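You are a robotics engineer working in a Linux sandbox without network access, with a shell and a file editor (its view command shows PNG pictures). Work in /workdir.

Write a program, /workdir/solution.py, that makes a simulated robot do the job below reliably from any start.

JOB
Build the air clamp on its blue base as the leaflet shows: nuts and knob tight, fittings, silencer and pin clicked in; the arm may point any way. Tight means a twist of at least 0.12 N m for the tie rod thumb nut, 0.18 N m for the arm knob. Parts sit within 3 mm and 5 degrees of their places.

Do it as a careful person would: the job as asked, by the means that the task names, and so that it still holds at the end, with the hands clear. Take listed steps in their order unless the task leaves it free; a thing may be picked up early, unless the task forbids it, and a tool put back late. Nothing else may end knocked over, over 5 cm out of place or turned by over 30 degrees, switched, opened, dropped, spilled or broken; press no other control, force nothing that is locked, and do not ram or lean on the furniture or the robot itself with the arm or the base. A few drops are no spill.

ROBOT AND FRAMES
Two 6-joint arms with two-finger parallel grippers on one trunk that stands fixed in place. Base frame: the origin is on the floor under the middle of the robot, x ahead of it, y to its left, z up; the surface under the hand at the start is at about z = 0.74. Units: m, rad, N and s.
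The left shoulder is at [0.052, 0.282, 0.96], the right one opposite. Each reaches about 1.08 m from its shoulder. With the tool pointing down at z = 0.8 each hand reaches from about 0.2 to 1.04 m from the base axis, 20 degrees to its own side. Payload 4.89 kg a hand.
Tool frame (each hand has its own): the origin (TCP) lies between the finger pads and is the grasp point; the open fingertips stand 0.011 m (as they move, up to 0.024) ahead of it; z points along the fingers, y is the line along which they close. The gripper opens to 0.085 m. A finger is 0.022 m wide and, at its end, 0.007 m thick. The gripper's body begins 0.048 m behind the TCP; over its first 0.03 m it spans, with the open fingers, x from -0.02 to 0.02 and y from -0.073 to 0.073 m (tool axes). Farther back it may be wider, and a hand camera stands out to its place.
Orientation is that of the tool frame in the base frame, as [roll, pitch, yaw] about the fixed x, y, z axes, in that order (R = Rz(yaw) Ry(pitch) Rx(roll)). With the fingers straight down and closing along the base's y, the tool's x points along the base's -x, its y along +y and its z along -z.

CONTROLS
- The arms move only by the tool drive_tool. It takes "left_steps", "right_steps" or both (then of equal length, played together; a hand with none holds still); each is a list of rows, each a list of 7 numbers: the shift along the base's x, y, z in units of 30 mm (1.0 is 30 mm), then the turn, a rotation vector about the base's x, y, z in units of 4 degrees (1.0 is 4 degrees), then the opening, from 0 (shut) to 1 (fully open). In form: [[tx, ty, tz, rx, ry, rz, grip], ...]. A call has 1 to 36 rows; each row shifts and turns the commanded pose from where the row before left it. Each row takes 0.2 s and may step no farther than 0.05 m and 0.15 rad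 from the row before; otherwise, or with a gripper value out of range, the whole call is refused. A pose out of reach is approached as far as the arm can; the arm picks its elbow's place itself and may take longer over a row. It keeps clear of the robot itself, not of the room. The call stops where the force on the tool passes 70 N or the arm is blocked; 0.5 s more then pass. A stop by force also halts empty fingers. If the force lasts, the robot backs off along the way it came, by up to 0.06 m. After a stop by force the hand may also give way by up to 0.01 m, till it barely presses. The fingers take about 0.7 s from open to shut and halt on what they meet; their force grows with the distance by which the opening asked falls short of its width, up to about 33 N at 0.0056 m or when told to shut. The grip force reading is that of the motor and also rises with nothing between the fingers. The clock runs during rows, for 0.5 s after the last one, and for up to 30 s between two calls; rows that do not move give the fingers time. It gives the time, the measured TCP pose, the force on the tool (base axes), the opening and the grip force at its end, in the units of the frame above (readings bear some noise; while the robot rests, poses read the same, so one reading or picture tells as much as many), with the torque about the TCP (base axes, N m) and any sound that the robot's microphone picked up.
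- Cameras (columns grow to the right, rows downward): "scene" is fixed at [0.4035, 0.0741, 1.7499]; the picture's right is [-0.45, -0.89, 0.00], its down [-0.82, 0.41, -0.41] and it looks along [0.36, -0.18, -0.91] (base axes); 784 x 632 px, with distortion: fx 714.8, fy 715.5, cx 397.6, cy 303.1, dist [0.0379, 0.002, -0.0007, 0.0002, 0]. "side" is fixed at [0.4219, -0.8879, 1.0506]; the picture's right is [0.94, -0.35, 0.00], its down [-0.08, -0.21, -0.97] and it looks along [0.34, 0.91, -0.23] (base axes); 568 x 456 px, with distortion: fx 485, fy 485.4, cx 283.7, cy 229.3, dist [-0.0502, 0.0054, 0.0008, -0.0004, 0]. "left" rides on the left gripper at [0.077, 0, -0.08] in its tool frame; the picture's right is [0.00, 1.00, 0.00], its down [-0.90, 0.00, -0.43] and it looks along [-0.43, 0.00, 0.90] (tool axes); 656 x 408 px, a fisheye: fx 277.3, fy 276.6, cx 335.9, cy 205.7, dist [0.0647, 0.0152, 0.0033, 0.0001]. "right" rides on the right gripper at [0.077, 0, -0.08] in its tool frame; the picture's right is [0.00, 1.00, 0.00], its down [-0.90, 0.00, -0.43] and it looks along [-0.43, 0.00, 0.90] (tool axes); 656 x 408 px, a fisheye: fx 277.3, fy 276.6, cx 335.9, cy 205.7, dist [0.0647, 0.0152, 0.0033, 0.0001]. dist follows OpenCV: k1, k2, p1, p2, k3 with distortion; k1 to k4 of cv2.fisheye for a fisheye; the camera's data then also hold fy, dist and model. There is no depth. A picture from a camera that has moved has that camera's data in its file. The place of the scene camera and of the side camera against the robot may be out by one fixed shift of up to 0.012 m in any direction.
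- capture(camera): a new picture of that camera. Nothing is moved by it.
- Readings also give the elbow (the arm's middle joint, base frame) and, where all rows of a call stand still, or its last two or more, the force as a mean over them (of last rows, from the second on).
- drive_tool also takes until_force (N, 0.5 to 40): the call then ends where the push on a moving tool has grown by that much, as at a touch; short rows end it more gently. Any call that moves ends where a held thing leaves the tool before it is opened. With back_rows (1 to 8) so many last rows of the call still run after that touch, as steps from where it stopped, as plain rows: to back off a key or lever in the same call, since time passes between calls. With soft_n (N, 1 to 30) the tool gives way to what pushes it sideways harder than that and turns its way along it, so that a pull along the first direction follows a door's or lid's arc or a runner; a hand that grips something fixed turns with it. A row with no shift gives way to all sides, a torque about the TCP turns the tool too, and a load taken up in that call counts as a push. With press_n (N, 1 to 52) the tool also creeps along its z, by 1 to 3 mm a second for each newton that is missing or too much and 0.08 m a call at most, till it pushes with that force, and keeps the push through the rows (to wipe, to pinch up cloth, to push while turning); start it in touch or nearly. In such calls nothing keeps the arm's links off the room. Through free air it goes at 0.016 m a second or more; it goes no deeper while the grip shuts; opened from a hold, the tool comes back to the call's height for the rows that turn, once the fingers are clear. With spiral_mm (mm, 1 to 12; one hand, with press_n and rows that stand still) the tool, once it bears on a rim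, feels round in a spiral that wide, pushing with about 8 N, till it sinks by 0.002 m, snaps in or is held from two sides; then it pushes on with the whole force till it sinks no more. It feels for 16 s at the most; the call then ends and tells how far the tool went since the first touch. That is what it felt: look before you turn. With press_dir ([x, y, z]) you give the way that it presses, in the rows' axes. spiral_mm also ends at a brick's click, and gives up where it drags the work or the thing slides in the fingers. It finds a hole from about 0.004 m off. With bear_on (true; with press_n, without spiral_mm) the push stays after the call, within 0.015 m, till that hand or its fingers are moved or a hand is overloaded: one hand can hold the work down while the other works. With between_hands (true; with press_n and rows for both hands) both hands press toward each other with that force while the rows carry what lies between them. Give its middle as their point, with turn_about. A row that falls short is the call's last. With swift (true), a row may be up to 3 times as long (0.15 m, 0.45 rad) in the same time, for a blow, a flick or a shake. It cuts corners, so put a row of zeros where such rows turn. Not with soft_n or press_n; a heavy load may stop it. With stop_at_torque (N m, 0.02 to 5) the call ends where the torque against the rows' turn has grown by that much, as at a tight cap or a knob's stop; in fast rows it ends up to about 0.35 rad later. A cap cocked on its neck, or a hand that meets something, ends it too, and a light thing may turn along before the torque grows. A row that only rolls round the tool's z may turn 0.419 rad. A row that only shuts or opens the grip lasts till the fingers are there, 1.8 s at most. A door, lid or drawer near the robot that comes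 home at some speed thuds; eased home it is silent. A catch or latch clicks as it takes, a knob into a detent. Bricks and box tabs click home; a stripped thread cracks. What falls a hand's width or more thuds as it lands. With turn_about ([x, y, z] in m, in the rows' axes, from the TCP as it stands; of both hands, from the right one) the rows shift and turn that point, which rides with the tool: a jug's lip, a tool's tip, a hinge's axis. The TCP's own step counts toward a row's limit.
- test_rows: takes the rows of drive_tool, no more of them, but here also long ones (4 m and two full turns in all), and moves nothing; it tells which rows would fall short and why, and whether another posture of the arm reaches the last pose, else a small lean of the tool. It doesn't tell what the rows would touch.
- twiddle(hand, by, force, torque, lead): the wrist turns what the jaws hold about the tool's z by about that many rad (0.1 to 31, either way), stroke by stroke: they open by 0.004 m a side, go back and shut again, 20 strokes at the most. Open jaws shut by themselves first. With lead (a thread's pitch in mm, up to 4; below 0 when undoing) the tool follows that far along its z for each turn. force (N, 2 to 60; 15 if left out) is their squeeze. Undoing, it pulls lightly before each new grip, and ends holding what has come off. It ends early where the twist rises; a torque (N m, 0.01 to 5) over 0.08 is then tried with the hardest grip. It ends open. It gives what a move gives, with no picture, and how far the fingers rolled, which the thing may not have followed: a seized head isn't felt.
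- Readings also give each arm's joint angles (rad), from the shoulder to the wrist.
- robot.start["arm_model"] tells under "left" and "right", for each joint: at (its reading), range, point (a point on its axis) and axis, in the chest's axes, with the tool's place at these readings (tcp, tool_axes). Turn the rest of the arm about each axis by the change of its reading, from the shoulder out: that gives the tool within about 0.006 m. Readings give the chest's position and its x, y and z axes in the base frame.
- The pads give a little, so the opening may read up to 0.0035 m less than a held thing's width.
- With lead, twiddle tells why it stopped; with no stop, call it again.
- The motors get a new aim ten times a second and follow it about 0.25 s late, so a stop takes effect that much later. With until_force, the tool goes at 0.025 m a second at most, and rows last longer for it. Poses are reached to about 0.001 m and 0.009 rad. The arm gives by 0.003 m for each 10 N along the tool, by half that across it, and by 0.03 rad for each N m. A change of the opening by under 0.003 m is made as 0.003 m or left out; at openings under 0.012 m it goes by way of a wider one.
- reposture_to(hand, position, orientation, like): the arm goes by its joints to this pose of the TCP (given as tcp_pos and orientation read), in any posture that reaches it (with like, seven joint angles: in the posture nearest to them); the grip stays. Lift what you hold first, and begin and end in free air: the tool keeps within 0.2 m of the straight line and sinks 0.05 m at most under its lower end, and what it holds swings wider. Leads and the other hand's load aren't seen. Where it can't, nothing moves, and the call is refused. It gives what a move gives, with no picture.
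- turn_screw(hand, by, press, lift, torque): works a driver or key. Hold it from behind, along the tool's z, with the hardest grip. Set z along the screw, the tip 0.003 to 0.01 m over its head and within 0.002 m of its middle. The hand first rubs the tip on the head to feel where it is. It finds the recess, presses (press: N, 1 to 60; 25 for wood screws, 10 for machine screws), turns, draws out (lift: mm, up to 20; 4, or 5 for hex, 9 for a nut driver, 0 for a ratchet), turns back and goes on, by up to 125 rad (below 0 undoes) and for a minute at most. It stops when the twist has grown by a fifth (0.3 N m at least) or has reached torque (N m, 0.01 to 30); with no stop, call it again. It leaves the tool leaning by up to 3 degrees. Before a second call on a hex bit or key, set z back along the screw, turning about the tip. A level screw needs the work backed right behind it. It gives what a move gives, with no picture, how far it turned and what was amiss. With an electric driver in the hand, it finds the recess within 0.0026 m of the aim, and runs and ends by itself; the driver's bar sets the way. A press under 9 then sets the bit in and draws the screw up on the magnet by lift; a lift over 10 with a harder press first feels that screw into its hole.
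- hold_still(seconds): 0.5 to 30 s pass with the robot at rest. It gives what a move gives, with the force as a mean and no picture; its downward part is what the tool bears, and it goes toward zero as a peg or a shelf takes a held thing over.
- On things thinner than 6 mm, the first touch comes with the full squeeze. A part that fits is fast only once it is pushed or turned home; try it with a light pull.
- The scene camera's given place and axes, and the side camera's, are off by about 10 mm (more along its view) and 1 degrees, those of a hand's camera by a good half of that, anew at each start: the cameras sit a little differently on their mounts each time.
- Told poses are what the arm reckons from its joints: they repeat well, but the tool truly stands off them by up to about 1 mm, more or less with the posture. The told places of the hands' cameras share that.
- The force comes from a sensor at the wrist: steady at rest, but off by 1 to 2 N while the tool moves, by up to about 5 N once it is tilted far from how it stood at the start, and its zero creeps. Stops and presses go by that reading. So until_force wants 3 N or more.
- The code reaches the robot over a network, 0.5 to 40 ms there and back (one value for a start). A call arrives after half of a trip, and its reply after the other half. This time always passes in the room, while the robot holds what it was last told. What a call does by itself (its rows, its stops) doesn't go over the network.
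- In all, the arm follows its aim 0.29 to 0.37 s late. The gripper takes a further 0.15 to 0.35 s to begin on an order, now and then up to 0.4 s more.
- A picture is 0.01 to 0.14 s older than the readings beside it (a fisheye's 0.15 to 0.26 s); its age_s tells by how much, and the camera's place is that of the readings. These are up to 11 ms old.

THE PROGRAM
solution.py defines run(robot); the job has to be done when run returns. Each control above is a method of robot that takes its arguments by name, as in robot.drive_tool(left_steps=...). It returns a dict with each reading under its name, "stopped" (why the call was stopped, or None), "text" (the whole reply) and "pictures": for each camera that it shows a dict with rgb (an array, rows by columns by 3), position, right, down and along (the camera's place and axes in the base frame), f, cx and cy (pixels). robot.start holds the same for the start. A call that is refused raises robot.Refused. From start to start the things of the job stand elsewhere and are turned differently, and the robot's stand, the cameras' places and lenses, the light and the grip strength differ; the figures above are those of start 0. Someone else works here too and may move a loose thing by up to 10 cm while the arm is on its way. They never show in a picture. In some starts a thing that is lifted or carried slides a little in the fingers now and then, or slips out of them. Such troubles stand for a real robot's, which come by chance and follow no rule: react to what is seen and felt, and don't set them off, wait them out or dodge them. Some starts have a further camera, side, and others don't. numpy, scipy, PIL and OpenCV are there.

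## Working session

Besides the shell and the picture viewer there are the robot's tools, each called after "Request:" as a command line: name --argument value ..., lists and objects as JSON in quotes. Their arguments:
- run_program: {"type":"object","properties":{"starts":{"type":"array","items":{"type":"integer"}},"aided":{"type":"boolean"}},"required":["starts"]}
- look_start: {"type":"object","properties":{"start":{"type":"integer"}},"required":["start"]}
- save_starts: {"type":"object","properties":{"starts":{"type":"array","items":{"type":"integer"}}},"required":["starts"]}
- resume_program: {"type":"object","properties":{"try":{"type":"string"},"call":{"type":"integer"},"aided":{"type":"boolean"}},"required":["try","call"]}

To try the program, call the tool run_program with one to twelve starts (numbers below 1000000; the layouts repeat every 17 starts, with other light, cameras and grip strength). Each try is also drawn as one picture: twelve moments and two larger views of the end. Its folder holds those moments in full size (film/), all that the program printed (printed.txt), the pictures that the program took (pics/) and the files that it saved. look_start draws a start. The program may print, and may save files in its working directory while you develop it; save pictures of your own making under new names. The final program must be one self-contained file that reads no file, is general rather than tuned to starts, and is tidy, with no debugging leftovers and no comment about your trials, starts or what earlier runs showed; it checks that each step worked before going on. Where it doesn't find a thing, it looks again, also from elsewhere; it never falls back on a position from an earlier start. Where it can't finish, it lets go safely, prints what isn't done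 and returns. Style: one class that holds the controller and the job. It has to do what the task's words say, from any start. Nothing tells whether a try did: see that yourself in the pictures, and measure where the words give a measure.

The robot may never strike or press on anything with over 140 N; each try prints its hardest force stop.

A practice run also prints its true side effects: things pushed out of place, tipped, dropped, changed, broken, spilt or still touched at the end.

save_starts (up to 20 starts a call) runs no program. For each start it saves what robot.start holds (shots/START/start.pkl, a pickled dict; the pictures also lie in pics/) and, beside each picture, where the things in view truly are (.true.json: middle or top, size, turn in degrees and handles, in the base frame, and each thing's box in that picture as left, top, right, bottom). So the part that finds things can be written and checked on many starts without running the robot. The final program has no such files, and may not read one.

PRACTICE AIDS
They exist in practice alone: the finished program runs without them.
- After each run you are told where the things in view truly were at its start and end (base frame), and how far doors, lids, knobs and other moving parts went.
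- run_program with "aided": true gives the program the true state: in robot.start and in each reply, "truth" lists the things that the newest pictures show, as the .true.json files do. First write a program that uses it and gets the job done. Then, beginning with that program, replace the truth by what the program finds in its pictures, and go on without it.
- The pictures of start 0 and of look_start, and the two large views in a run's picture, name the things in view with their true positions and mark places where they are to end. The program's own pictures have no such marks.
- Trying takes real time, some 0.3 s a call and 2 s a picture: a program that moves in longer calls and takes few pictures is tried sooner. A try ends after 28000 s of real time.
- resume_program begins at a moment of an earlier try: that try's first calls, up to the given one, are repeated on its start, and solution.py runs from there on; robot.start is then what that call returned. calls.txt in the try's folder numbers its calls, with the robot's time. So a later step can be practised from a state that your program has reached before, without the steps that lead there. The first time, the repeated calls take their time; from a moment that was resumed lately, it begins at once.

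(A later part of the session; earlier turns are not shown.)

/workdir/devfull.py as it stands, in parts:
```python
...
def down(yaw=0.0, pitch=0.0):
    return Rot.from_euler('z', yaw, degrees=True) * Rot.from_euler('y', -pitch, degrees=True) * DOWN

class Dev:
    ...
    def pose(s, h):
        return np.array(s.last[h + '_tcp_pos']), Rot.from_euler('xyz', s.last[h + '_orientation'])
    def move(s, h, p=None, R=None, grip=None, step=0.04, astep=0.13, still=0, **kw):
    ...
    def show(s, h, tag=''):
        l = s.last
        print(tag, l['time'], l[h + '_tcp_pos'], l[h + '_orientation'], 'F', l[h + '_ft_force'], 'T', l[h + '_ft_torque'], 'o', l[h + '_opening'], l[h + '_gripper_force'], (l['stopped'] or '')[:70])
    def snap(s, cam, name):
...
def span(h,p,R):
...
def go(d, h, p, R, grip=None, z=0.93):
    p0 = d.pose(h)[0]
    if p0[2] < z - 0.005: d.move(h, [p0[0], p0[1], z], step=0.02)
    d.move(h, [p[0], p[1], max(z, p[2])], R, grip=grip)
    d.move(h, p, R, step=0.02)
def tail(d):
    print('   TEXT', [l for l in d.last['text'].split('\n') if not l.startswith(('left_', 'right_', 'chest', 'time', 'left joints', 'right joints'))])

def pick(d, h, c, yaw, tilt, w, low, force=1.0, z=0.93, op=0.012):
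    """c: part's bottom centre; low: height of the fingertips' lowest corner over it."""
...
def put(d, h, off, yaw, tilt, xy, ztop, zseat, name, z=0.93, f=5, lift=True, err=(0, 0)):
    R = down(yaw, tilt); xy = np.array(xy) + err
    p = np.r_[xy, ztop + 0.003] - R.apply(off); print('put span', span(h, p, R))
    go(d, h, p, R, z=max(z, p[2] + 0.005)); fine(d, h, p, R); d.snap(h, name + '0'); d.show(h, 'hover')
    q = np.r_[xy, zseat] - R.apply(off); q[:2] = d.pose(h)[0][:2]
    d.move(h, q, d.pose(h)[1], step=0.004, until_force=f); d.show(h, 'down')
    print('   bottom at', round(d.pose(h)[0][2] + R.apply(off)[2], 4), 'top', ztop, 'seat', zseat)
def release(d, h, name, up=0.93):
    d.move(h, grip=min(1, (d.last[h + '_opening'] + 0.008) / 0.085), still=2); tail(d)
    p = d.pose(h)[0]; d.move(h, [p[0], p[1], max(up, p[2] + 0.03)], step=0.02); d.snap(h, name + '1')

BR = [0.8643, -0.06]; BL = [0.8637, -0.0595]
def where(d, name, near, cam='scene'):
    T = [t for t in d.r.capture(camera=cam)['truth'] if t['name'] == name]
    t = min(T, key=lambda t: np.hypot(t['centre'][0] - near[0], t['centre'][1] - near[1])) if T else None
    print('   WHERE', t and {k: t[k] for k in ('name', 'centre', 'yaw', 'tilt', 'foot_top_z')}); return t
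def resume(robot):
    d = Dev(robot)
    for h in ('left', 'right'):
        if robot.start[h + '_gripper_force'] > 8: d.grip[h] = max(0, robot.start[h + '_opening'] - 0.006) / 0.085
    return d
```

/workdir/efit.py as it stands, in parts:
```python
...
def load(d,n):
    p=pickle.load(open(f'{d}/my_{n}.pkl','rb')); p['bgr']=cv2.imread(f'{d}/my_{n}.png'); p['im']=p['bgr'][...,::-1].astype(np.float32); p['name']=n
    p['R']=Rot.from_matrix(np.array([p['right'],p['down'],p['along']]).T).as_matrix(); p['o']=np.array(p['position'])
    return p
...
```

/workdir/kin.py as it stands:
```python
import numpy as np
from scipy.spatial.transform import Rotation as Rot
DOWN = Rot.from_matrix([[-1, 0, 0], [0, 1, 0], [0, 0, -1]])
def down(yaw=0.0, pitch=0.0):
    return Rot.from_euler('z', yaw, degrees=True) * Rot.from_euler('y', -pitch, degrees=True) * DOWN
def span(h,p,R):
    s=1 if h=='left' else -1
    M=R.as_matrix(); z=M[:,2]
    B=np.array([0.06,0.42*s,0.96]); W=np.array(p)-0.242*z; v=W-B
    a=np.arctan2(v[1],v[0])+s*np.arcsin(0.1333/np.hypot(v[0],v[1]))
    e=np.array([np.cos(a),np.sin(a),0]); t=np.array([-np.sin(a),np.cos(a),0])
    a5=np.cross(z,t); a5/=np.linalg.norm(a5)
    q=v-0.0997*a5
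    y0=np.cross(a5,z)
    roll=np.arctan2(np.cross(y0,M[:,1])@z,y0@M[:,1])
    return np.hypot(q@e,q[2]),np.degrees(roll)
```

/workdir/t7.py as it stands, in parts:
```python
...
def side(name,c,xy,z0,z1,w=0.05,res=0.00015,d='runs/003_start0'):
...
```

Request:
resume_program --try "016_start0" --call 204 --aided true

```text
start 0: the program ran to its end; ended at 527 s after 35 calls; force stops 0; side effects: ac arm is still touched; picture: runs/017_start0/film.png
truly, at the start (base frame, m): cylinder gasket middle [0.825, 0.246, 0.755], turned -92.0 degrees; cylinder gasket middle [0.903, 0.245, 0.755], turned -90.0 degrees; buffer ring middle [0.736, 0.09, 0.744], turned -37.0 degrees; buffer ring middle [0.63, 0.153, 0.744], turned 147.0 degrees; cylinder barrel middle [0.958, 0.075, 0.765], turned 2.0 degrees; piston rod middle [0.707, 0.226, 0.8], turned -149.0 degrees; piston ring middle [0.706, 0.35, 0.744], turned -165.0 degrees; cylinder head middle [0.853, 0.108, 0.749], turned -98.0 degrees; rod bush middle [0.664, -0.24, 0.752], turned 20.0 degrees; rod wiper middle [0.987, -0.031, 0.744], turned -34.0 degrees; clamp arm middle [0.797, -0.212, 0.747], turned -179.0 degrees; tie rod thumb nut middle [0.931, -0.275, 0.751], turned 171.0 degrees; tie rod thumb nut middle [0.63, -0.3, 0.751], turned 36.0 degrees; tie rod thumb nut middle [0.886, -0.211, 0.751], turned 114.0 degrees; tie rod thumb nut middle [0.663, -0.033, 0.751], turned 170.0 degrees; arm knob middle [0.804, -0.464, 0.749], turned 21.0 degrees
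truly, at the end (base frame, m): cylinder gasket middle [0.864, -0.06, 0.767], turned -90.0 degrees; cylinder gasket middle [0.863, -0.06, 0.82], turned -90.0 degrees; cylinder barrel middle [0.864, -0.06, 0.794], turned -90.0 degrees; piston rod middle [0.864, -0.06, 0.834], turned -149.0 degrees; cylinder head middle [0.863, -0.061, 0.831], turned -90.0 degrees; rod bush middle [0.863, -0.061, 0.836], turned 19.0 degrees; rod wiper middle [0.863, -0.06, 0.852], turned -41.0 degrees; clamp arm middle [0.879, -0.085, 0.875], turned -59.0 degrees; tie rod thumb nut middle [0.931, -0.275, 0.751], turned 171.0 degrees; tie rod thumb nut middle [0.845, -0.096, 0.851], turned 21.0 degrees; tie rod thumb nut middle [0.886, -0.211, 0.751], turned 114.0 degrees; tie rod thumb nut middle [0.663, -0.033, 0.751], turned 170.0 degrees; arm knob middle [0.804, -0.464, 0.749], turned 21.0 degrees; pressure pin middle [0.968, -0.084, 0.76], turned -155.0 degrees; air fitting middle [0.724, -0.31, 0.776], turned -90.0 degrees; air fitting middle [0.724, -0.35, 0.776], turned -90.0 degrees
pick span (np.float64(0.7977650529025383), np.float64(-48.52932036866607))
   fine err [-0.39  0.09  0.02] [0.7 1.2 2.4]
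gripped 488.1 [0.9822, -0.0395, 0.7666] [3.14, 0.576, -2.058] F [-2.0, 0.0, -0.9] T [0.06, -0.24, -0.09] o 0.0236 28.4 
put span (np.float64(0.6825136369869329), np.float64(-49.352808213485375))
   fine err [ 0.48  0.11 -0.4 ] [0.7 1.2 2.4]
hover 497.3 [0.8602, -0.0685, 0.9242] [3.14, 0.576, -2.058] F [-1.4, 0.6, -1.2] T [0.01, -0.17, -0.06] o 0.0236 27.9 
down 500.0 [0.8601, -0.0686, 0.8941] [3.14, 0.576, -2.058] F [-1.7, 0.5, 0.4] T [0.0, -0.17, -0.08] o 0.0236 27.9 stopped in row 11 (right hand): the force on the tool changed by as mu
   bottom at 0.8675 top 0.895 seat 0.846
   TEXT ['stops so far: 1', "stopped in row 11 (right hand): the force on the tool changed by as much as was asked; the commanded pose now lies on the row's line, as far along as the tool got"]
   WHERE {'name': 'rod wiper', 'centre': [0.865, -0.06, 0.872], 'yaw': -34.0, 'tilt': 1, 'foot_top_z': [0.868, 0.876]}
   TEXT ['stops so far: 1']
   WHERE {'name': 'rod wiper', 'centre': [0.863, -0.06, 0.852], 'yaw': -41.0, 'tilt': 0, 'foot_top_z': [0.848, 0.856]}
pick span (np.float64(0.656138375096494), np.float64(4.735932785523106))
   fine err [-0.3   0.3   0.04] [3.6 2.1 2.1]
gripped 512.8 [0.7967, -0.2116, 0.7657] [3.14, -0.002, -3.131] F [0.0, -0.4, 0.4] T [0.04, 0.02, -0.01] o 0.022 31.8 
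put span (np.float64(0.8015313892935145), np.float64(-107.50382944826906))
   fine err [ 0.07  0.32 -0.2 ] [ 3.5  3.9 -0.3]
hover 524.2 [0.8792, -0.086, 0.9235] [3.14, 0.005, -1.03] F [0.2, -0.1, -0.3] T [0.01, 0.04, -0.03] o 0.022 32.1 
down 526.8 [0.8791, -0.0858, 0.8935] [3.14, 0.005, -1.03] F [-0.2, -0.1, 1.0] T [0.06, 0.01, 0.0] o 0.022 31.6 stopped in row 9 (right hand): the force on the tool changed by as muc
   bottom at 0.8678 top 0.895 seat 0.864
   TEXT ['stops so far: 1', "stopped in row 9 (right hand): the force on the tool changed by as much as was asked; the commanded pose now lies on the row's line, as far along as the tool got"]
   WHERE {'name': 'clamp arm', 'centre': [0.879, -0.085, 0.875], 'yaw': -59.0, 'tilt': 0, 'foot_top_z': [0.867, 0.882]}
   WHERE {'name': 'piston rod', 'centre': [0.864, -0.06, 0.834], 'yaw': -149.0, 'tilt': 0, 'foot_top_z': [0.774, 0.894]}
```

```bash
cd /workdir; cat devfull.py > solution.py; cat >> solution.py <<'EOF'

def run(robot):
    d = resume(robot); h = 'right'
    release(d, h, 'arm', 0.97)
    off = pick(d, h, [0.804, -0.464, 0.74], 21, 0, 0.026, 0.006, z=0.97)
    put(d, h, off, 0, 0, [0.8637, -0.0603], 0.895, 0.880, 'knob', z=0.97, f=4); tail(d); where(d, 'arm knob', BL, h)
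    for i in range(5):
        d.last = robot.twiddle(hand=h, by=12, force=15, torque=0.24, lead=1.25); d.show(h, 'tw'); tail(d); where(d, 'arm knob', BL, h); where(d, 'clamp arm', BL, h)
        if d.last['stopped']: break
EOF
```

```text
(no output)
```

Request:
resume_program --try "017_start0" --call 239 --aided true

```text
start 0: the program ran to its end; ended at 814 s after 33 calls; force stops 0; side effects: none; picture: runs/018_start0/film.png
truly, at the start (base frame, m): cylinder gasket middle [0.825, 0.246, 0.755], turned -92.0 degrees; cylinder gasket middle [0.903, 0.245, 0.755], turned -90.0 degrees; buffer ring middle [0.736, 0.09, 0.744], turned -37.0 degrees; buffer ring middle [0.63, 0.153, 0.744], turned 147.0 degrees; cylinder barrel middle [0.958, 0.075, 0.765], turned 2.0 degrees; piston rod middle [0.707, 0.226, 0.8], turned -149.0 degrees; piston ring middle [0.706, 0.35, 0.744], turned -165.0 degrees; cylinder head middle [0.853, 0.108, 0.749], turned -98.0 degrees; rod bush middle [0.664, -0.24, 0.752], turned 20.0 degrees; rod wiper middle [0.987, -0.031, 0.744], turned -34.0 degrees; clamp arm middle [0.797, -0.212, 0.747], turned -179.0 degrees; tie rod thumb nut middle [0.931, -0.275, 0.751], turned 171.0 degrees; tie rod thumb nut middle [0.63, -0.3, 0.751], turned 36.0 degrees; tie rod thumb nut middle [0.886, -0.211, 0.751], turned 114.0 degrees; tie rod thumb nut middle [0.663, -0.033, 0.751], turned 170.0 degrees; arm knob middle [0.804, -0.464, 0.749], turned 21.0 degrees
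truly, at the end (base frame, m): cylinder gasket middle [0.864, -0.06, 0.767], turned -90.0 degrees; cylinder gasket middle [0.863, -0.06, 0.82], turned -90.0 degrees; cylinder barrel middle [0.864, -0.06, 0.794], turned -90.0 degrees; piston rod middle [0.864, -0.06, 0.834], turned -136.0 degrees; cylinder head middle [0.863, -0.061, 0.831], turned -90.0 degrees; rod bush middle [0.864, -0.061, 0.836], turned 11.0 degrees; rod wiper middle [0.864, -0.061, 0.852], turned -49.0 degrees; clamp arm middle [0.884, -0.082, 0.873], turned -46.0 degrees; tie rod thumb nut middle [0.931, -0.275, 0.751], turned 171.0 degrees; tie rod thumb nut middle [0.845, -0.096, 0.851], turned 21.0 degrees; tie rod thumb nut middle [0.886, -0.211, 0.751], turned 114.0 degrees; tie rod thumb nut middle [0.663, -0.033, 0.751], turned 170.0 degrees; arm knob middle [0.864, -0.062, 0.895], turned 150.0 degrees; pressure pin middle [0.968, -0.084, 0.76], turned -155.0 degrees; air fitting middle [0.724, -0.31, 0.776], turned -90.0 degrees; air fitting middle [0.724, -0.35, 0.776], turned -90.0 degrees
 row 5 (right hand): the force on the tool changed by as muc
   bottom at 0.8891 top 0.895 seat 0.88
   TEXT ['stops so far: 1', "stopped in row 5 (right hand): the force on the tool changed by as much as was asked; the commanded pose now lies on the row's line, as far along as the tool got"]
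   WHERE {'name': 'arm knob', 'centre': [0.864, -0.061, 0.898], 'yaw': -11.0, 'tilt': 1, 'foot_top_z': [0.889, 0.908]}
tw 607.8 [0.8636, -0.0605, 0.9194] [3.128, 0.009, -2.571] F [0.2, 0.2, 0.1] T [-0.04, 0.05, -0.01] o 0.0412 0.2 
   TEXT ['stops so far: 1', 'fingers rolled: 12.008', 'strokes: 6']
   WHERE {'name': 'arm knob', 'centre': [0.864, -0.06, 0.898], 'yaw': 21.0, 'tilt': 0, 'foot_top_z': [0.889, 0.907]}
   WHERE {'name': 'clamp arm', 'centre': [0.836, -0.052, 0.873], 'yaw': 165.0, 'tilt': 5, 'foot_top_z': [0.863, 0.884]}
tw 653.7 [0.8634, -0.06, 0.9194] [-3.142, -0.01, 1.143] F [0.1, -0.5, 0.0] T [0.06, 0.03, 0.0] o 0.0412 0.0 
   TEXT ['stops so far: 1', 'fingers rolled: 12.008', 'strokes: 5']
   WHERE {'name': 'arm knob', 'centre': [0.864, -0.06, 0.897], 'yaw': 53.0, 'tilt': 0, 'foot_top_z': [0.888, 0.906]}
   WHERE {'name': 'clamp arm', 'centre': [0.892, -0.068, 0.873], 'yaw': -15.0, 'tilt': 5, 'foot_top_z': [0.863, 0.884]}
tw 707.2 [0.8633, -0.0608, 0.919] [3.14, -0.016, 1.707] F [0.1, 0.0, -0.3] T [-0.03, 0.03, -0.02] o 0.0412 0.1 
   TEXT ['stops so far: 1', 'fingers rolled: 12.008', 'strokes: 5']
   WHERE {'name': 'arm knob', 'centre': [0.863, -0.06, 0.897], 'yaw': 84.0, 'tilt': 0, 'foot_top_z': [0.887, 0.906]}
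   WHERE {'name': 'clamp arm', 'centre': [0.837, -0.073, 0.873], 'yaw': -154.0, 'tilt': 5, 'foot_top_z': [0.863, 0.884]}
tw 759.7 [0.863, -0.0612, 0.9188] [3.122, -0.002, 2.279] F [0.6, 0.1, 0.4] T [-0.04, 0.08, -0.03] o 0.0412 0.1 
   TEXT ['stops so far: 1', 'fingers rolled: 12.008', 'strokes: 5']
   WHERE {'name': 'arm knob', 'centre': [0.863, -0.061, 0.896], 'yaw': 116.0, 'tilt': 1, 'foot_top_z': [0.887, 0.905]}
   WHERE {'name': 'clamp arm', 'centre': [0.89, -0.048, 0.873], 'yaw': 25.0, 'tilt': 4, 'foot_top_z': [0.863, 0.884]}
tw 814.1 [0.862, -0.0618, 0.9191] [3.119, 0.026, 2.855] F [-0.1, -0.4, 0.3] T [0.04, -0.02, -0.01] o 0.0412 0.1 
   TEXT ['stops so far: 1', 'fingers rolled: 12.008', 'strokes: 6']
   WHERE {'name': 'arm knob', 'centre': [0.864, -0.062, 0.895], 'yaw': 150.0, 'tilt': 1, 'foot_top_z': [0.886, 0.905]}
   WHERE {'name': 'clamp arm', 'centre': [0.884, -0.082, 0.873], 'yaw': -46.0, 'tilt': 5, 'foot_top_z': [0.862, 0.884]}
```

```bash
cd /workdir; cat >> devfull.py <<'EOF'
def swing(d, h, c, deg, step=7.5, dz=0.0, **kw):
    p, R = d.pose(h); n = int(np.ceil(abs(deg) / step)); rows = []; c = np.r_[c[:2], 0]
    for i in range(n):
        q = c + Rot.from_euler('z', deg / n, degrees=True).apply(p - c) + [0, 0, dz / n]
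        rows.append([float(x) for x in list((q - p) / 0.03) + [0, 0, deg / n / 4, d.grip[h]]]); p = q
    while rows:
        d.last = d.r.drive_tool(**{h + '_steps': rows[:36]}, **kw); rows = rows[36:]
        if d.last['stopped']: break
EOF
python - <<'EOF'
from kin import *
for yb in (-0.16,-0.06,0.0):
  for a in (90,100,110,120):
    p=np.array([0.865+0.07*np.cos(np.radians(a)),yb+0.07*np.sin(np.radians(a)),0.88])
    print(yb,a,[tuple(np.round(span('left',p,down(a-180,t)),3)) for t in (45,60,70)])
EOF
cat devfull.py > solution.py; cat >> solution.py <<'EOF'

def run(robot):
    d = resume(robot); h = 'right'; A = np.array([0.8637, -0.0603])
    swing(d, h, A, -201); d.show(h); where(d, 'clamp arm', BL, h); where(d, 'piston rod', BL, h)
    release(d, h, 'arm', 0.97)
    off = pick(d, h, [0.804, -0.464, 0.74], 21, 0, 0.026, 0.006, z=0.97)
    u = np.array([np.cos(np.radians(100)), np.sin(np.radians(100))]); R = down(-80, 60)
    p = np.r_[A + u * 0.055, 0.872] - R.apply([0, 0, 0.023])
    d.move('left', p + np.r_[u * 0.03, 0.06], R, grip=0.05 / 0.085); d.move('left', p, R, step=0.01); d.move('left', grip=0.025 / 0.085, still=2); d.show('left'); d.snap('left', 'fork')
    put(d, h, off, 0, 0, A, 0.895, 0.880, 'knob', z=0.97, f=4); tail(d); where(d, 'arm knob', BL, h)
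    for i in range(5):
        d.last = robot.twiddle(hand=h, by=20, force=15, torque=0.28, lead=1.25); d.show(h, 'tw'); d.show('left'); tail(d); where(d, 'arm knob', BL, h); where(d, 'clamp arm', BL, 'left')
        if d.last['stopped']: break
EOF
```

```text
-0.16 90 [(np.float64(0.769), np.float64(70.509)), (np.float64(0.755), np.float64(67.786)), (np.float64(0.754), np.float64(61.888))]
-0.16 100 [(np.float64(0.736), np.float64(56.592)), (np.float64(0.722), np.float64(50.319)), (np.float64(0.728), np.float64(41.192))]
-0.16 110 [(np.float64(0.709), np.float64(43.672)), (np.float64(0.695), np.float64(36.322)), (np.float64(0.702), np.float64(27.683))]
-0.16 120 [(np.float64(0.688), np.float64(31.927)), (np.float64(0.673), np.float64(25.279)), (np.float64(0.679), np.float64(18.48))]
-0.06 90 [(np.float64(0.734), np.float64(79.601)), (np.float64(0.721), np.float64(80.596)), (np.float64(0.716), np.float64(79.899))]
-0.06 100 [(np.float64(0.697), np.float64(65.258)), (np.float64(0.682), np.float64(61.239)), (np.float64(0.684), np.float64(53.786))]
-0.06 110 [(np.float64(0.666), np.float64(51.561)), (np.float64(0.651), np.float64(44.858)), (np.float64(0.659), np.float64(35.75))]
-0.06 120 [(np.float64(0.642), np.float64(38.946)), (np.float64(0.627), np.float64(31.876)), (np.float64(0.634), np.float64(23.922))]
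0.0 90 [(np.float64(0.719), np.float64(85.443)), (np.float64(0.708), np.float64(88.987)), (np.float64(0.704), np.float64(92.229))]
0.0 100 [(np.float64(0.68), np.float64(71.017)), (np.float64(0.664), np.float64(69.009)), (np.float64(0.663), np.float64(63.858))]
0.0 110 [(np.float64(0.646), np.float64(56.932)), (np.float64(0.631), np.float64(51.158)), (np.float64(0.636), np.float64(42.317))]
0.0 120 [(np.float64(0.619), np.float64(43.781)), (np.float64(0.604), np.float64(36.747)), (np.float64(0.612), np.float64(28.201))]
```

Request:
resume_program --try "017_start0" --call 239 --aided true

```text
start 0: the program ran to its end; ended at 738 s after 34 calls; force stops 0; side effects: none; picture: runs/019_start0/film.png
truly, at the start (base frame, m): cylinder gasket middle [0.825, 0.246, 0.755], turned -92.0 degrees; cylinder gasket middle [0.903, 0.245, 0.755], turned -90.0 degrees; buffer ring middle [0.736, 0.09, 0.744], turned -37.0 degrees; buffer ring middle [0.63, 0.153, 0.744], turned 147.0 degrees; cylinder barrel middle [0.958, 0.075, 0.765], turned 2.0 degrees; piston rod middle [0.707, 0.226, 0.8], turned -149.0 degrees; piston ring middle [0.706, 0.35, 0.744], turned -165.0 degrees; cylinder head middle [0.853, 0.108, 0.749], turned -98.0 degrees; rod bush middle [0.664, -0.24, 0.752], turned 20.0 degrees; rod wiper middle [0.987, -0.031, 0.744], turned -34.0 degrees; clamp arm middle [0.797, -0.212, 0.747], turned -179.0 degrees; tie rod thumb nut middle [0.931, -0.275, 0.751], turned 171.0 degrees; tie rod thumb nut middle [0.63, -0.3, 0.751], turned 36.0 degrees; tie rod thumb nut middle [0.886, -0.211, 0.751], turned 114.0 degrees; tie rod thumb nut middle [0.663, -0.033, 0.751], turned 170.0 degrees; arm knob middle [0.804, -0.464, 0.749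], turned 21.0 degrees
truly, at the end (base frame, m): cylinder gasket middle [0.864, -0.06, 0.767], turned -90.0 degrees; cylinder gasket middle [0.863, -0.06, 0.82], turned -90.0 degrees; cylinder barrel middle [0.864, -0.06, 0.794], turned -90.0 degrees; piston rod middle [0.863, -0.06, 0.834], turned 4.0 degrees; cylinder head middle [0.863, -0.061, 0.831], turned -90.0 degrees; rod bush middle [0.863, -0.06, 0.836], turned 11.0 degrees; rod wiper middle [0.863, -0.06, 0.852], turned -49.0 degrees; clamp arm middle [0.858, -0.031, 0.875], turned 100.0 degrees; tie rod thumb nut middle [0.931, -0.275, 0.751], turned 171.0 degrees; tie rod thumb nut middle [0.845, -0.096, 0.851], turned 21.0 degrees; tie rod thumb nut middle [0.886, -0.211, 0.751], turned 114.0 degrees; tie rod thumb nut middle [0.663, -0.033, 0.751], turned 170.0 degrees; arm knob middle [0.863, -0.06, 0.891], turned -101.0 degrees; pressure pin middle [0.968, -0.084, 0.76], turned -155.0 degrees; air fitting middle [0.724, -0.31, 0.776], turned -90.0 degrees; air fitting middle [0.724, -0.35, 0.776], turned -90.0 degrees
.float64(0.7989909180896941), np.float64(15.39433189457628))
   fine err [0.66 0.6  0.21] [-0.6  0.  -0.4]
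hover 566.6 [0.8649, -0.0597, 0.9272] [-3.141, 0.0, -3.142] F [0.4, 0.0, -0.1] T [-0.01, 0.08, -0.01] o 0.0279 32.0 
down 568.0 [0.8643, -0.0597, 0.9184] [3.14, 0.0, -3.142] F [-0.6, -0.7, 1.3] T [0.12, 0.06, -0.02] o 0.0279 31.8 stopped in row 4 (right hand): the force on the tool changed by as muc
   bottom at 0.8894 top 0.895 seat 0.88
   TEXT ['stops so far: 1', "stopped in row 4 (right hand): the force on the tool changed by as much as was asked; the commanded pose now lies on the row's line, as far along as the tool got"]
   WHERE {'name': 'arm knob', 'centre': [0.864, -0.06, 0.898], 'yaw': 0.0, 'tilt': 0, 'foot_top_z': [0.889, 0.908]}
tw 634.7 [0.8637, -0.0604, 0.9154] [3.133, 0.007, 0.7] F [0.1, 0.0, 0.0] T [-0.01, 0.02, -0.03] o 0.0415 0.0 
 634.7 [0.8508, 0.0136, 0.8839] [3.14, 1.052, 1.745] F [0.5, -0.1, 0.1] T [0.04, 0.0, -0.05] o 0.0248 0.2 
   TEXT ['stops so far: 1', 'fingers rolled: 18.151', 'strokes: 7']
   WHERE {'name': 'arm knob', 'centre': [0.863, -0.06, 0.895], 'yaw': 45.0, 'tilt': 0, 'foot_top_z': [0.886, 0.904]}
   WHERE {'name': 'clamp arm', 'centre': [0.859, -0.031, 0.873], 'yaw': 98.0, 'tilt': 4, 'foot_top_z': [0.863, 0.883]}
tw 699.5 [0.8643, -0.0594, 0.9128] [-3.131, 0.01, 0.71] F [-0.2, -0.6, -0.1] T [0.08, -0.03, -0.01] o 0.0415 0.0 
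 699.5 [0.8508, 0.0136, 0.8839] [3.14, 1.052, 1.745] F [0.7, -0.3, 0.3] T [0.08, 0.02, -0.07] o 0.0248 0.0 
   TEXT ['stops so far: 1', 'fingers rolled: 15.708', 'strokes: 6']
   WHERE {'name': 'arm knob', 'centre': [0.864, -0.06, 0.892], 'yaw': -128.0, 'tilt': 0, 'foot_top_z': [0.883, 0.901]}
   WHERE {'name': 'clamp arm', 'centre': [0.859, -0.031, 0.874], 'yaw': 99.0, 'tilt': 3, 'foot_top_z': [0.864, 0.883]}
tw 737.6 [0.8625, -0.0598, 0.9128] [-3.133, -0.012, 1.857] F [-0.3, 0.0, 0.1] T [-0.03, -0.04, -0.01] o 0.0409 0.2 the twist at the wrist rose to the torque asked for
 737.6 [0.8508, 0.0136, 0.8839] [3.14, 1.052, 1.745] F [0.3, 0.0, 0.1] T [0.04, -0.01, -0.04] o 0.0248 0.0 the twist at the wrist rose to the torque asked for
   TEXT ['stops so far: 1', 'fingers rolled: 5.027', 'strokes: 4', 'stopped: the twist at the wrist rose to the torque asked for']
   WHERE {'name': 'arm knob', 'centre': [0.863, -0.06, 0.891], 'yaw': -101.0, 'tilt': 0, 'foot_top_z': [0.882, 0.9]}
   WHERE {'name': 'clamp arm', 'centre': [0.858, -0.031, 0.875], 'yaw': 100.0, 'tilt': 0, 'foot_top_z': [0.868, 0.882]}
```

```bash
cd /workdir; tail -1 runs/019_start0/calls.txt; cat devfull.py > solution.py; cat >> solution.py <<'EOF'

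def run(robot):
    d = resume(robot); h = 'right'
    d.move(h, d.pose(h)[0] + [0, 0, 0.06]); d.move('left', grip=0.5, still=2); d.move('left', d.pose('left')[0] + [0, 0.03, 0.08]); d.move('left', [0.6, 0.4, 1.0], down())
    seen = set()
    for k, (c, R) in enumerate([([0.68, -0.35, 0.87], down(0, 10)), ([0.63, -0.35, 0.82], down(0, 30)), ([0.89, -0.19, 0.87], down(50, 30))]):
        go(d, h, np.array(c) - R.apply([0.077, 0, -0.08]), R, grip=1, z=0.95) if k != 1 else d.move(h, [0.685, -0.35, 0.82], R)
        r = d.snap(h, f'v{k}')
        for t in r['truth']:
            if t['name'] not in seen or 'fit' in t['name']: print(t) if t['name'] in ('air fitting', 'pressure pin') or 'silen' in t['name'] else 0
            seen.add(t['name'])
        if k == 1: break
    print(seen)
EOF
```

```text
273 737.6 s capture
```

Request:
resume_program --try "019_start0" --call 273 --aided true

```text
start 0: the program ran to its end; ended at 752 s after 9 calls; force stops 0; side effects: none; picture: runs/020_start0/film.png
truly, at the start (base frame, m): cylinder gasket middle [0.825, 0.246, 0.755], turned -92.0 degrees; cylinder gasket middle [0.903, 0.245, 0.755], turned -90.0 degrees; buffer ring middle [0.736, 0.09, 0.744], turned -37.0 degrees; buffer ring middle [0.63, 0.153, 0.744], turned 147.0 degrees; cylinder barrel middle [0.958, 0.075, 0.765], turned 2.0 degrees; piston rod middle [0.707, 0.226, 0.8], turned -149.0 degrees; piston ring middle [0.706, 0.35, 0.744], turned -165.0 degrees; cylinder head middle [0.853, 0.108, 0.749], turned -98.0 degrees; rod bush middle [0.664, -0.24, 0.752], turned 20.0 degrees; rod wiper middle [0.987, -0.031, 0.744], turned -34.0 degrees; clamp arm middle [0.797, -0.212, 0.747], turned -179.0 degrees; tie rod thumb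 nut middle [0.931, -0.275, 0.751], turned 171.0 degrees; tie rod thumb nut middle [0.63, -0.3, 0.751], turned 36.0 degrees; tie rod thumb nut middle [0.886, -0.211, 0.751], turned 114.0 degrees; tie rod thumb nut middle [0.663, -0.033, 0.751], turned 170.0 degrees; arm knob middle [0.804, -0.464, 0.749], turned 21.0 degrees
truly, at the end (base frame, m): cylinder gasket middle [0.864, -0.06, 0.767], turned -90.0 degrees; cylinder gasket middle [0.863, -0.06, 0.82], turned -90.0 degrees; cylinder barrel middle [0.864, -0.06, 0.794], turned -90.0 degrees; piston rod middle [0.863, -0.06, 0.834], turned 4.0 degrees; cylinder head middle [0.863, -0.061, 0.831], turned -90.0 degrees; rod bush middle [0.863, -0.06, 0.836], turned 11.0 degrees; rod wiper middle [0.863, -0.06, 0.852], turned -49.0 degrees; clamp arm middle [0.858, -0.031, 0.875], turned 100.0 degrees; tie rod thumb nut middle [0.931, -0.275, 0.751], turned 171.0 degrees; tie rod thumb nut middle [0.845, -0.096, 0.851], turned 21.0 degrees; tie rod thumb nut middle [0.886, -0.211, 0.751], turned 114.0 degrees; tie rod thumb nut middle [0.663, -0.033, 0.751], turned 170.0 degrees; arm knob middle [0.863, -0.06, 0.891], turned -101.0 degrees; pressure pin middle [0.968, -0.084, 0.76], turned -155.0 degrees; air fitting middle [0.724, -0.31, 0.776], turned -90.0 degrees; air fitting middle [0.724, -0.35, 0.776], turned -90.0 degrees
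{'name': 'pressure pin', 'centre': [0.968, -0.084, 0.76], 'size': [0.016, 0.016, 0.041], 'yaw': -155.0, 'tilt': 0, 'foot_top_z': [0.74, 0.781]}
{'name': 'air fitting', 'centre': [0.724, -0.31, 0.776], 'size': [0.015, 0.015, 0.03], 'yaw': -90.0, 'tilt': 0, 'foot_top_z': [0.761, 0.791]}
{'name': 'air fitting', 'centre': [0.724, -0.35, 0.776], 'size': [0.015, 0.015, 0.03], 'yaw': -90.0, 'tilt': 0, 'foot_top_z': [0.761, 0.791]}
{'name': 'air fitting', 'centre': [0.724, -0.31, 0.776], 'size': [0.015, 0.015, 0.03], 'yaw': -90.0, 'tilt': 0, 'foot_top_z': [0.761, 0.791]}
{'name': 'air fitting', 'centre': [0.724, -0.35, 0.776], 'size': [0.015, 0.015, 0.03], 'yaw': -90.0, 'tilt': 0, 'foot_top_z': [0.761, 0.791]}
{'piston rod', 'air fitting', 'pressure pin', 'cylinder gasket', 'rod bush', 'arm knob', 'cylinder head', 'cylinder barrel', 'rod wiper', 'clamp arm', 'tie rod thumb nut'}
```

```bash
cd /workdir; cat > t8.py <<'EOF'
from t7 import *
d='runs/020_start0'
a=[side('v1',cr,[.724,y],.735,.815,d=d) for y in (-.27,-.31,-.39)]
a.append(side('base_s2',cr,[.968,-.084],.735,.815))
im=np.hstack(a)
p=load(d,'v1'); b=cv2.resize(p['bgr'][::-1,::-1][100:330,100:560],None,fx=im.shape[1]/460,fy=im.shape[1]/460,interpolation=cv2.INTER_CUBIC)
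cv2.imwrite('v/a.png',np.vstack([im,b[:,:im.shape[1]]]))
EOF
python t8.py
```

```text
(no output)
```

View /workdir/v/a.png

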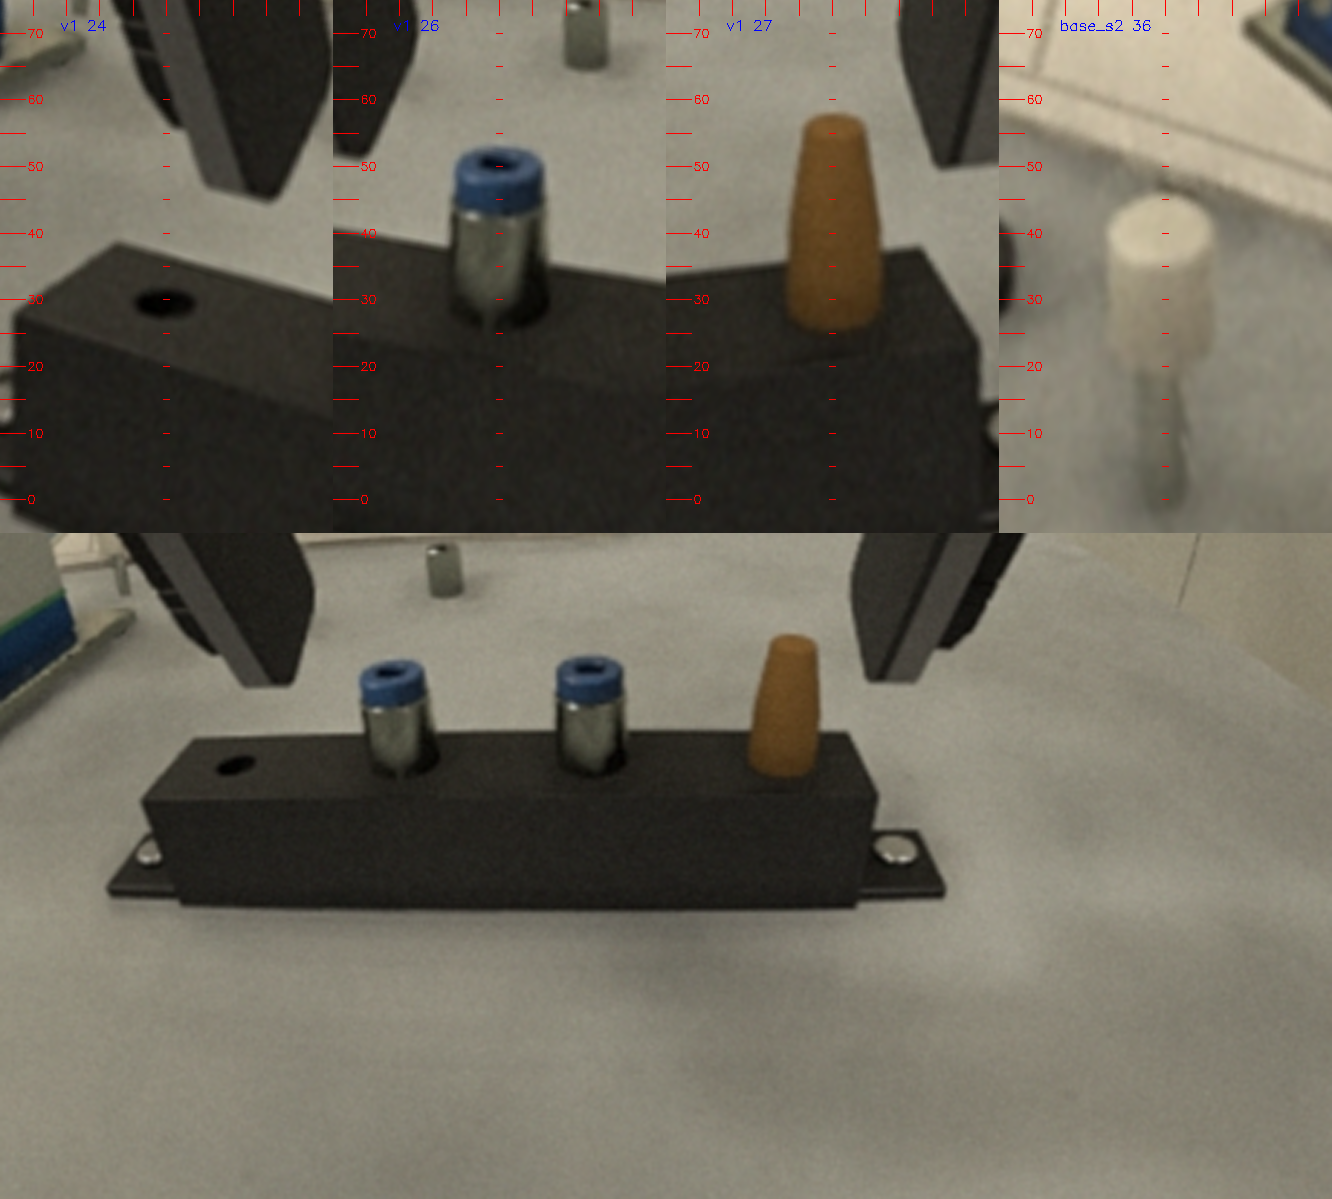

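```bash
cd /workdir; cat devfull.py > solution.py; cat >> solution.py <<'EOF'

def push(d, h, off, name):
    for f in (6, 6, 6, 6, 6):
        p, R = d.pose(h); d.move(h, p - [0, 0, 0.012], R, step=0.001, until_force=f)
        print('   push', round(d.pose(h)[0][2] + R.apply(off)[2], 4), d.last[h + '_ft_force'], [l[:60] for l in d.last['text'].split('\n') if not l.startswith(('left', 'right', 'chest', 'time', 'stop'))])
        if d.last[h + '_ft_force'][2] > 22: break
def run(robot):
    d = resume(robot); h = 'right'
    for y, dy, name, w in ((-0.39, 0, 'sil', 0.013), (-0.31, 0.034, 'f1', 0.015), (-0.35, -0.034, 'f2', 0.015)):
        off = pick(d, h, [0.724, y, 0.761], 0, 20, w, 0.012, z=0.86)
        d.move(h, d.pose(h)[0] + [0, 0, 0.02], step=0.002, until_force=15); d.show(h, 'pulled'); tail(d)
        put(d, h, off, 0, 20, [BR[0] - 0.051, BR[1] + dy], 0.767, 0.755, name, z=0.86, f=4); push(d, h, off, name); d.snap(h, name + 'in')
        d.move(h, d.pose(h)[0] + [0, 0, 0.012], step=0.001, until_force=d.last[h + '_ft_force'][2] + 4); d.show(h, 'tug'); tail(d)
        release(d, h, name, 0.86)
EOF
```

```text
(no output)
```

Request:
resume_program --try "020_start0" --call 282 --aided true

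```text
start 0: the program ran to its end; ended at 865 s after 74 calls; force stops 0; side effects: none; picture: runs/021_start0/film.png
truly, at the start (base frame, m): cylinder gasket middle [0.825, 0.246, 0.755], turned -92.0 degrees; cylinder gasket middle [0.903, 0.245, 0.755], turned -90.0 degrees; buffer ring middle [0.736, 0.09, 0.744], turned -37.0 degrees; buffer ring middle [0.63, 0.153, 0.744], turned 147.0 degrees; cylinder barrel middle [0.958, 0.075, 0.765], turned 2.0 degrees; piston rod middle [0.707, 0.226, 0.8], turned -149.0 degrees; piston ring middle [0.706, 0.35, 0.744], turned -165.0 degrees; cylinder head middle [0.853, 0.108, 0.749], turned -98.0 degrees; rod bush middle [0.664, -0.24, 0.752], turned 20.0 degrees; rod wiper middle [0.987, -0.031, 0.744], turned -34.0 degrees; clamp arm middle [0.797, -0.212, 0.747], turned -179.0 degrees; tie rod thumb nut middle [0.931, -0.275, 0.751], turned 171.0 degrees; tie rod thumb nut middle [0.63, -0.3, 0.751], turned 36.0 degrees; tie rod thumb nut middle [0.886, -0.211, 0.751], turned 114.0 degrees; tie rod thumb nut middle [0.663, -0.033, 0.751], turned 170.0 degrees; arm knob middle [0.804, -0.464, 0.749], turned 21.0 degrees
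truly, at the end (base frame, m): cylinder gasket middle [0.864, -0.06, 0.767], turned -90.0 degrees; cylinder gasket middle [0.863, -0.06, 0.82], turned -90.0 degrees; cylinder barrel middle [0.864, -0.06, 0.794], turned -90.0 degrees; piston rod middle [0.863, -0.06, 0.834], turned 4.0 degrees; cylinder head middle [0.863, -0.061, 0.831], turned -90.0 degrees; rod bush middle [0.863, -0.06, 0.836], turned 11.0 degrees; rod wiper middle [0.863, -0.06, 0.852], turned -49.0 degrees; clamp arm middle [0.858, -0.031, 0.875], turned 100.0 degrees; tie rod thumb nut middle [0.931, -0.275, 0.751], turned 171.0 degrees; tie rod thumb nut middle [0.845, -0.096, 0.851], turned 21.0 degrees; tie rod thumb nut middle [0.886, -0.211, 0.751], turned 114.0 degrees; tie rod thumb nut middle [0.663, -0.033, 0.751], turned 170.0 degrees; arm knob middle [0.863, -0.06, 0.891], turned -101.0 degrees; pressure pin middle [0.968, -0.084, 0.76], turned -155.0 degrees; air fitting middle [0.812, -0.026, 0.773], turned -90.0 degrees; air fitting middle [0.813, -0.094, 0.773], turned -92.0 degrees
, 0.9, 0.3] T [-0.11, -0.1, -0.1] o 0.0139 21.5 
   TEXT ['stops so far: 1']
   TEXT ['stops so far: 1']
pick span (np.float64(0.47752995347006866), np.float64(-2.1906555884995855))
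   fine err [ 0.25 -0.1   0.05] [-3.4  0.1  0.4]
gripped 797.4 [0.7181, -0.3101, 0.799] [-3.138, 0.349, -3.14] F [-0.8, 0.7, 0.7] T [-0.09, -0.04, -0.06] o 0.0149 25.5 
pulled 800.3 [0.7181, -0.3101, 0.8187] [-3.138, 0.349, -3.14] F [-1.0, 0.7, 0.5] T [-0.1, -0.09, -0.08] o 0.0149 25.4 
   TEXT ['stops so far: 1']
put span (np.float64(0.6680727024482562), np.float64(19.573029285432014))
   fine err [ 0.6 -0.1 -0.2] [ 4.3 -2.9 -0. ]
hover 808.6 [0.808, -0.0261, 0.8078] [3.137, 0.352, 3.14] F [-0.8, 0.8, 0.5] T [-0.09, -0.06, -0.07] o 0.0149 25.0 
down 810.0 [0.8079, -0.0258, 0.8031] [3.137, 0.352, 3.14] F [-0.6, 0.5, 0.5] T [-0.07, -0.03, -0.06] o 0.0149 25.2 stopped in row 4 (right hand): the force on the tool changed by as muc
   bottom at 0.7651 top 0.767 seat 0.755
   push 0.7582 [-1.2, 0.5, 1.4] []
   push 0.7582 [-1.2, 0.9, 2.2] []
   push 0.7582 [-1.1, 0.7, 2.0] []
   push 0.7582 [-1.3, 0.7, 2.0] []
   push 0.7582 [-1.4, 0.8, 2.0] []
tug 823.3 [0.808, -0.026, 0.8076] [3.137, 0.352, 3.14] F [-0.7, 0.9, 0.1] T [-0.14, -0.06, -0.09] o 0.0149 25.2 
   TEXT ['stops so far: 1']
   TEXT ['stops so far: 1']
pick span (np.float64(0.4711478843791834), np.float64(-5.981777396090319))
   fine err [-0.05  0.1  -0.55] [ 0.4 -1.9 -6.5]
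gripped 835.7 [0.718, -0.3499, 0.7995] [3.142, 0.349, 3.135] F [-0.6, 0.8, 0.7] T [-0.11, -0.03, -0.08] o 0.0149 25.2 
pulled 838.6 [0.7177, -0.35, 0.819] [3.142, 0.349, 3.135] F [-1.0, 0.1, -0.1] T [-0.02, -0.13, -0.05] o 0.0149 25.1 
   TEXT ['stops so far: 1']
put span (np.float64(0.6354416208798904), np.float64(14.84934987472131))
   fine err [ 0.2 -0.1 -0.4] [-1.5 -3.9 -4.1]
hover 846.7 [0.8075, -0.0941, 0.8081] [-3.14, 0.353, 3.138] F [-0.9, 1.0, 0.5] T [-0.12, -0.07, -0.07] o 0.0149 25.5 
down 848.0 [0.8078, -0.0946, 0.8036] [-3.14, 0.353, 3.138] F [-0.7, 0.5, 0.7] T [-0.08, -0.04, -0.06] o 0.0149 25.4 stopped in row 4 (right hand): the force on the tool changed by as muc
   bottom at 0.7651 top 0.767 seat 0.755
   push 0.758 [-1.7, 1.0, 1.3] []
   push 0.758 [-1.6, 1.4, 1.1] []
   push 0.758 [-1.5, 1.2, 1.3] []
   push 0.758 [-1.5, 1.1, 1.3] []
   push 0.758 [-1.6, 1.2, 1.3] []
tug 861.5 [0.8079, -0.0939, 0.8078] [-3.14, 0.353, 3.138] F [-0.5, 0.6, 0.0] T [-0.06, -0.04, -0.06] o 0.0149 25.2 
   TEXT ['stops so far: 1']
   TEXT ['stops so far: 1']
```

```bash
cd /workdir; head -16 runs/021_start0/printed.txt | cut -c1-200; sed -n 283,312p runs/021_start0/calls.txt | tr '\n' ';'
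```

```text
pick span (np.float64(0.46750156853334246), np.float64(-9.783425139088937))
   fine err [0.05 0.4  0.13] [ 1.5 -3.9  0.1]
gripped 761.5 [0.7179, -0.3896, 0.799] [3.14, 0.353, -3.142] F [-0.5, 0.7, 0.3] T [-0.11, -0.02, -0.06] o 0.0139 21.2 
pulled 764.5 [0.7178, -0.39, 0.8189] [3.14, 0.353, -3.142] F [-0.5, 0.3, 0.0] T [-0.04, -0.04, -0.06] o 0.0139 21.2 
   TEXT ['stops so far: 1']
put span (np.float64(0.6511556914813756), np.float64(17.250676229882206))
   fine err [ 0.45 -0.5  -0.82] [ 3.4 -1.9 -0.4]
hover 773.0 [0.8078, -0.0605, 0.8072] [3.138, 0.351, 3.14] F [-1.1, 1.1, 0.1] T [-0.14, -0.1, -0.09] o 0.0139 21.3 
down 774.3 [0.8076, -0.0605, 0.8026] [3.138, 0.351, 3.14] F [-0.9, 0.6, -0.2] T [-0.08, -0.1, -0.09] o 0.0139 21.6 stopped in row 4 (right hand): the force on the tool changed by as muc
   bottom at 0.7646 top 0.767 seat 0.755
   push 0.7581 [-0.7, 0.8, 2.4] []
   push 0.7581 [-1.1, 0.8, 2.5] []
   push 0.7581 [-0.9, 0.6, 2.6] []
   push 0.7581 [-0.8, 0.9, 2.4] []
   push 0.7581 [-1.4, 0.7, 2.1] []
tug 787.6 [0.8073, -0.06, 0.8075] [3.138, 0.351, 3.14] F [-0.9, 0.9, 0.3] T [-0.11, -0.1, -0.1] o 0.0139 21.5 
283 753.3 s drive_tool;284 755.1 s drive_tool;285 756.5 s drive_tool;286 757.6 s drive_tool;287 758.7 s drive_tool;288 759.8 s drive_tool;289 761.5 s drive_tool;290 764.5 s drive_tool;291 765.8 s drive_tool;292 768.3 s drive_tool;293 769.6 s drive_tool;294 770.8 s drive_tool;295 771.9 s drive_tool;296 773.0 s drive_tool;297 773.0 s capture;298 774.3 s drive_tool;299 777.4 s drive_tool;300 779.1 s drive_tool;301 780.9 s drive_tool;302 782.5 s drive_tool;303 784.2 s drive_tool;304 784.2 s capture;305 787.6 s drive_tool;306 789.3 s drive_tool;307 790.6 s drive_tool;308 790.7 s capture;309 792.8 s drive_tool;310 794.3 s drive_tool;311 795.5 s drive_tool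;312 797.4 s drive_tool;
```

```bash
cd /workdir; cat devfull.py > solution.py; cat >> solution.py <<'EOF'

def press(d, h, f, n=8, **kw):
    d.last = d.r.drive_tool(**{h + '_steps': [[0] * 6 + [d.grip[h]]] * n}, press_n=f, press_dir=[0, 0, -1], **kw); d.show(h, f'press {f}'); tail(d)
def tug(d, h):
    d.move(h, d.pose(h)[0] + [0, 0, 0.008], step=0.001, until_force=4); d.show(h, 'tug')
def run(robot):
    d = resume(robot); h = 'right'; d.grip[h] = 0
    for f in (8, 14, 20, 28):
        press(d, h, f)
    tug(d, h); release(d, h, 'sil', 0.86)
    off = pick(d, h, [0.724, -0.31, 0.761], 0, 20, 0.015, 0.012, z=0.86); d.move(h, d.pose(h)[0] + [0, 0, 0.02], step=0.01, grip=0)
    put(d, h, off, 0, 20, [BR[0] - 0.051 + 0.0015, BR[1] + 0.034 + 0.001], 0.767, 0.755, 'f1', z=0.86, f=4)
    press(d, h, 28, 4, spiral_mm=3); tug(d, h); where(d, 'air fitting', BR, h); release(d, h, 'f1', 0.86)
    print(d.last.keys())
EOF
```

```text
(no output)
```

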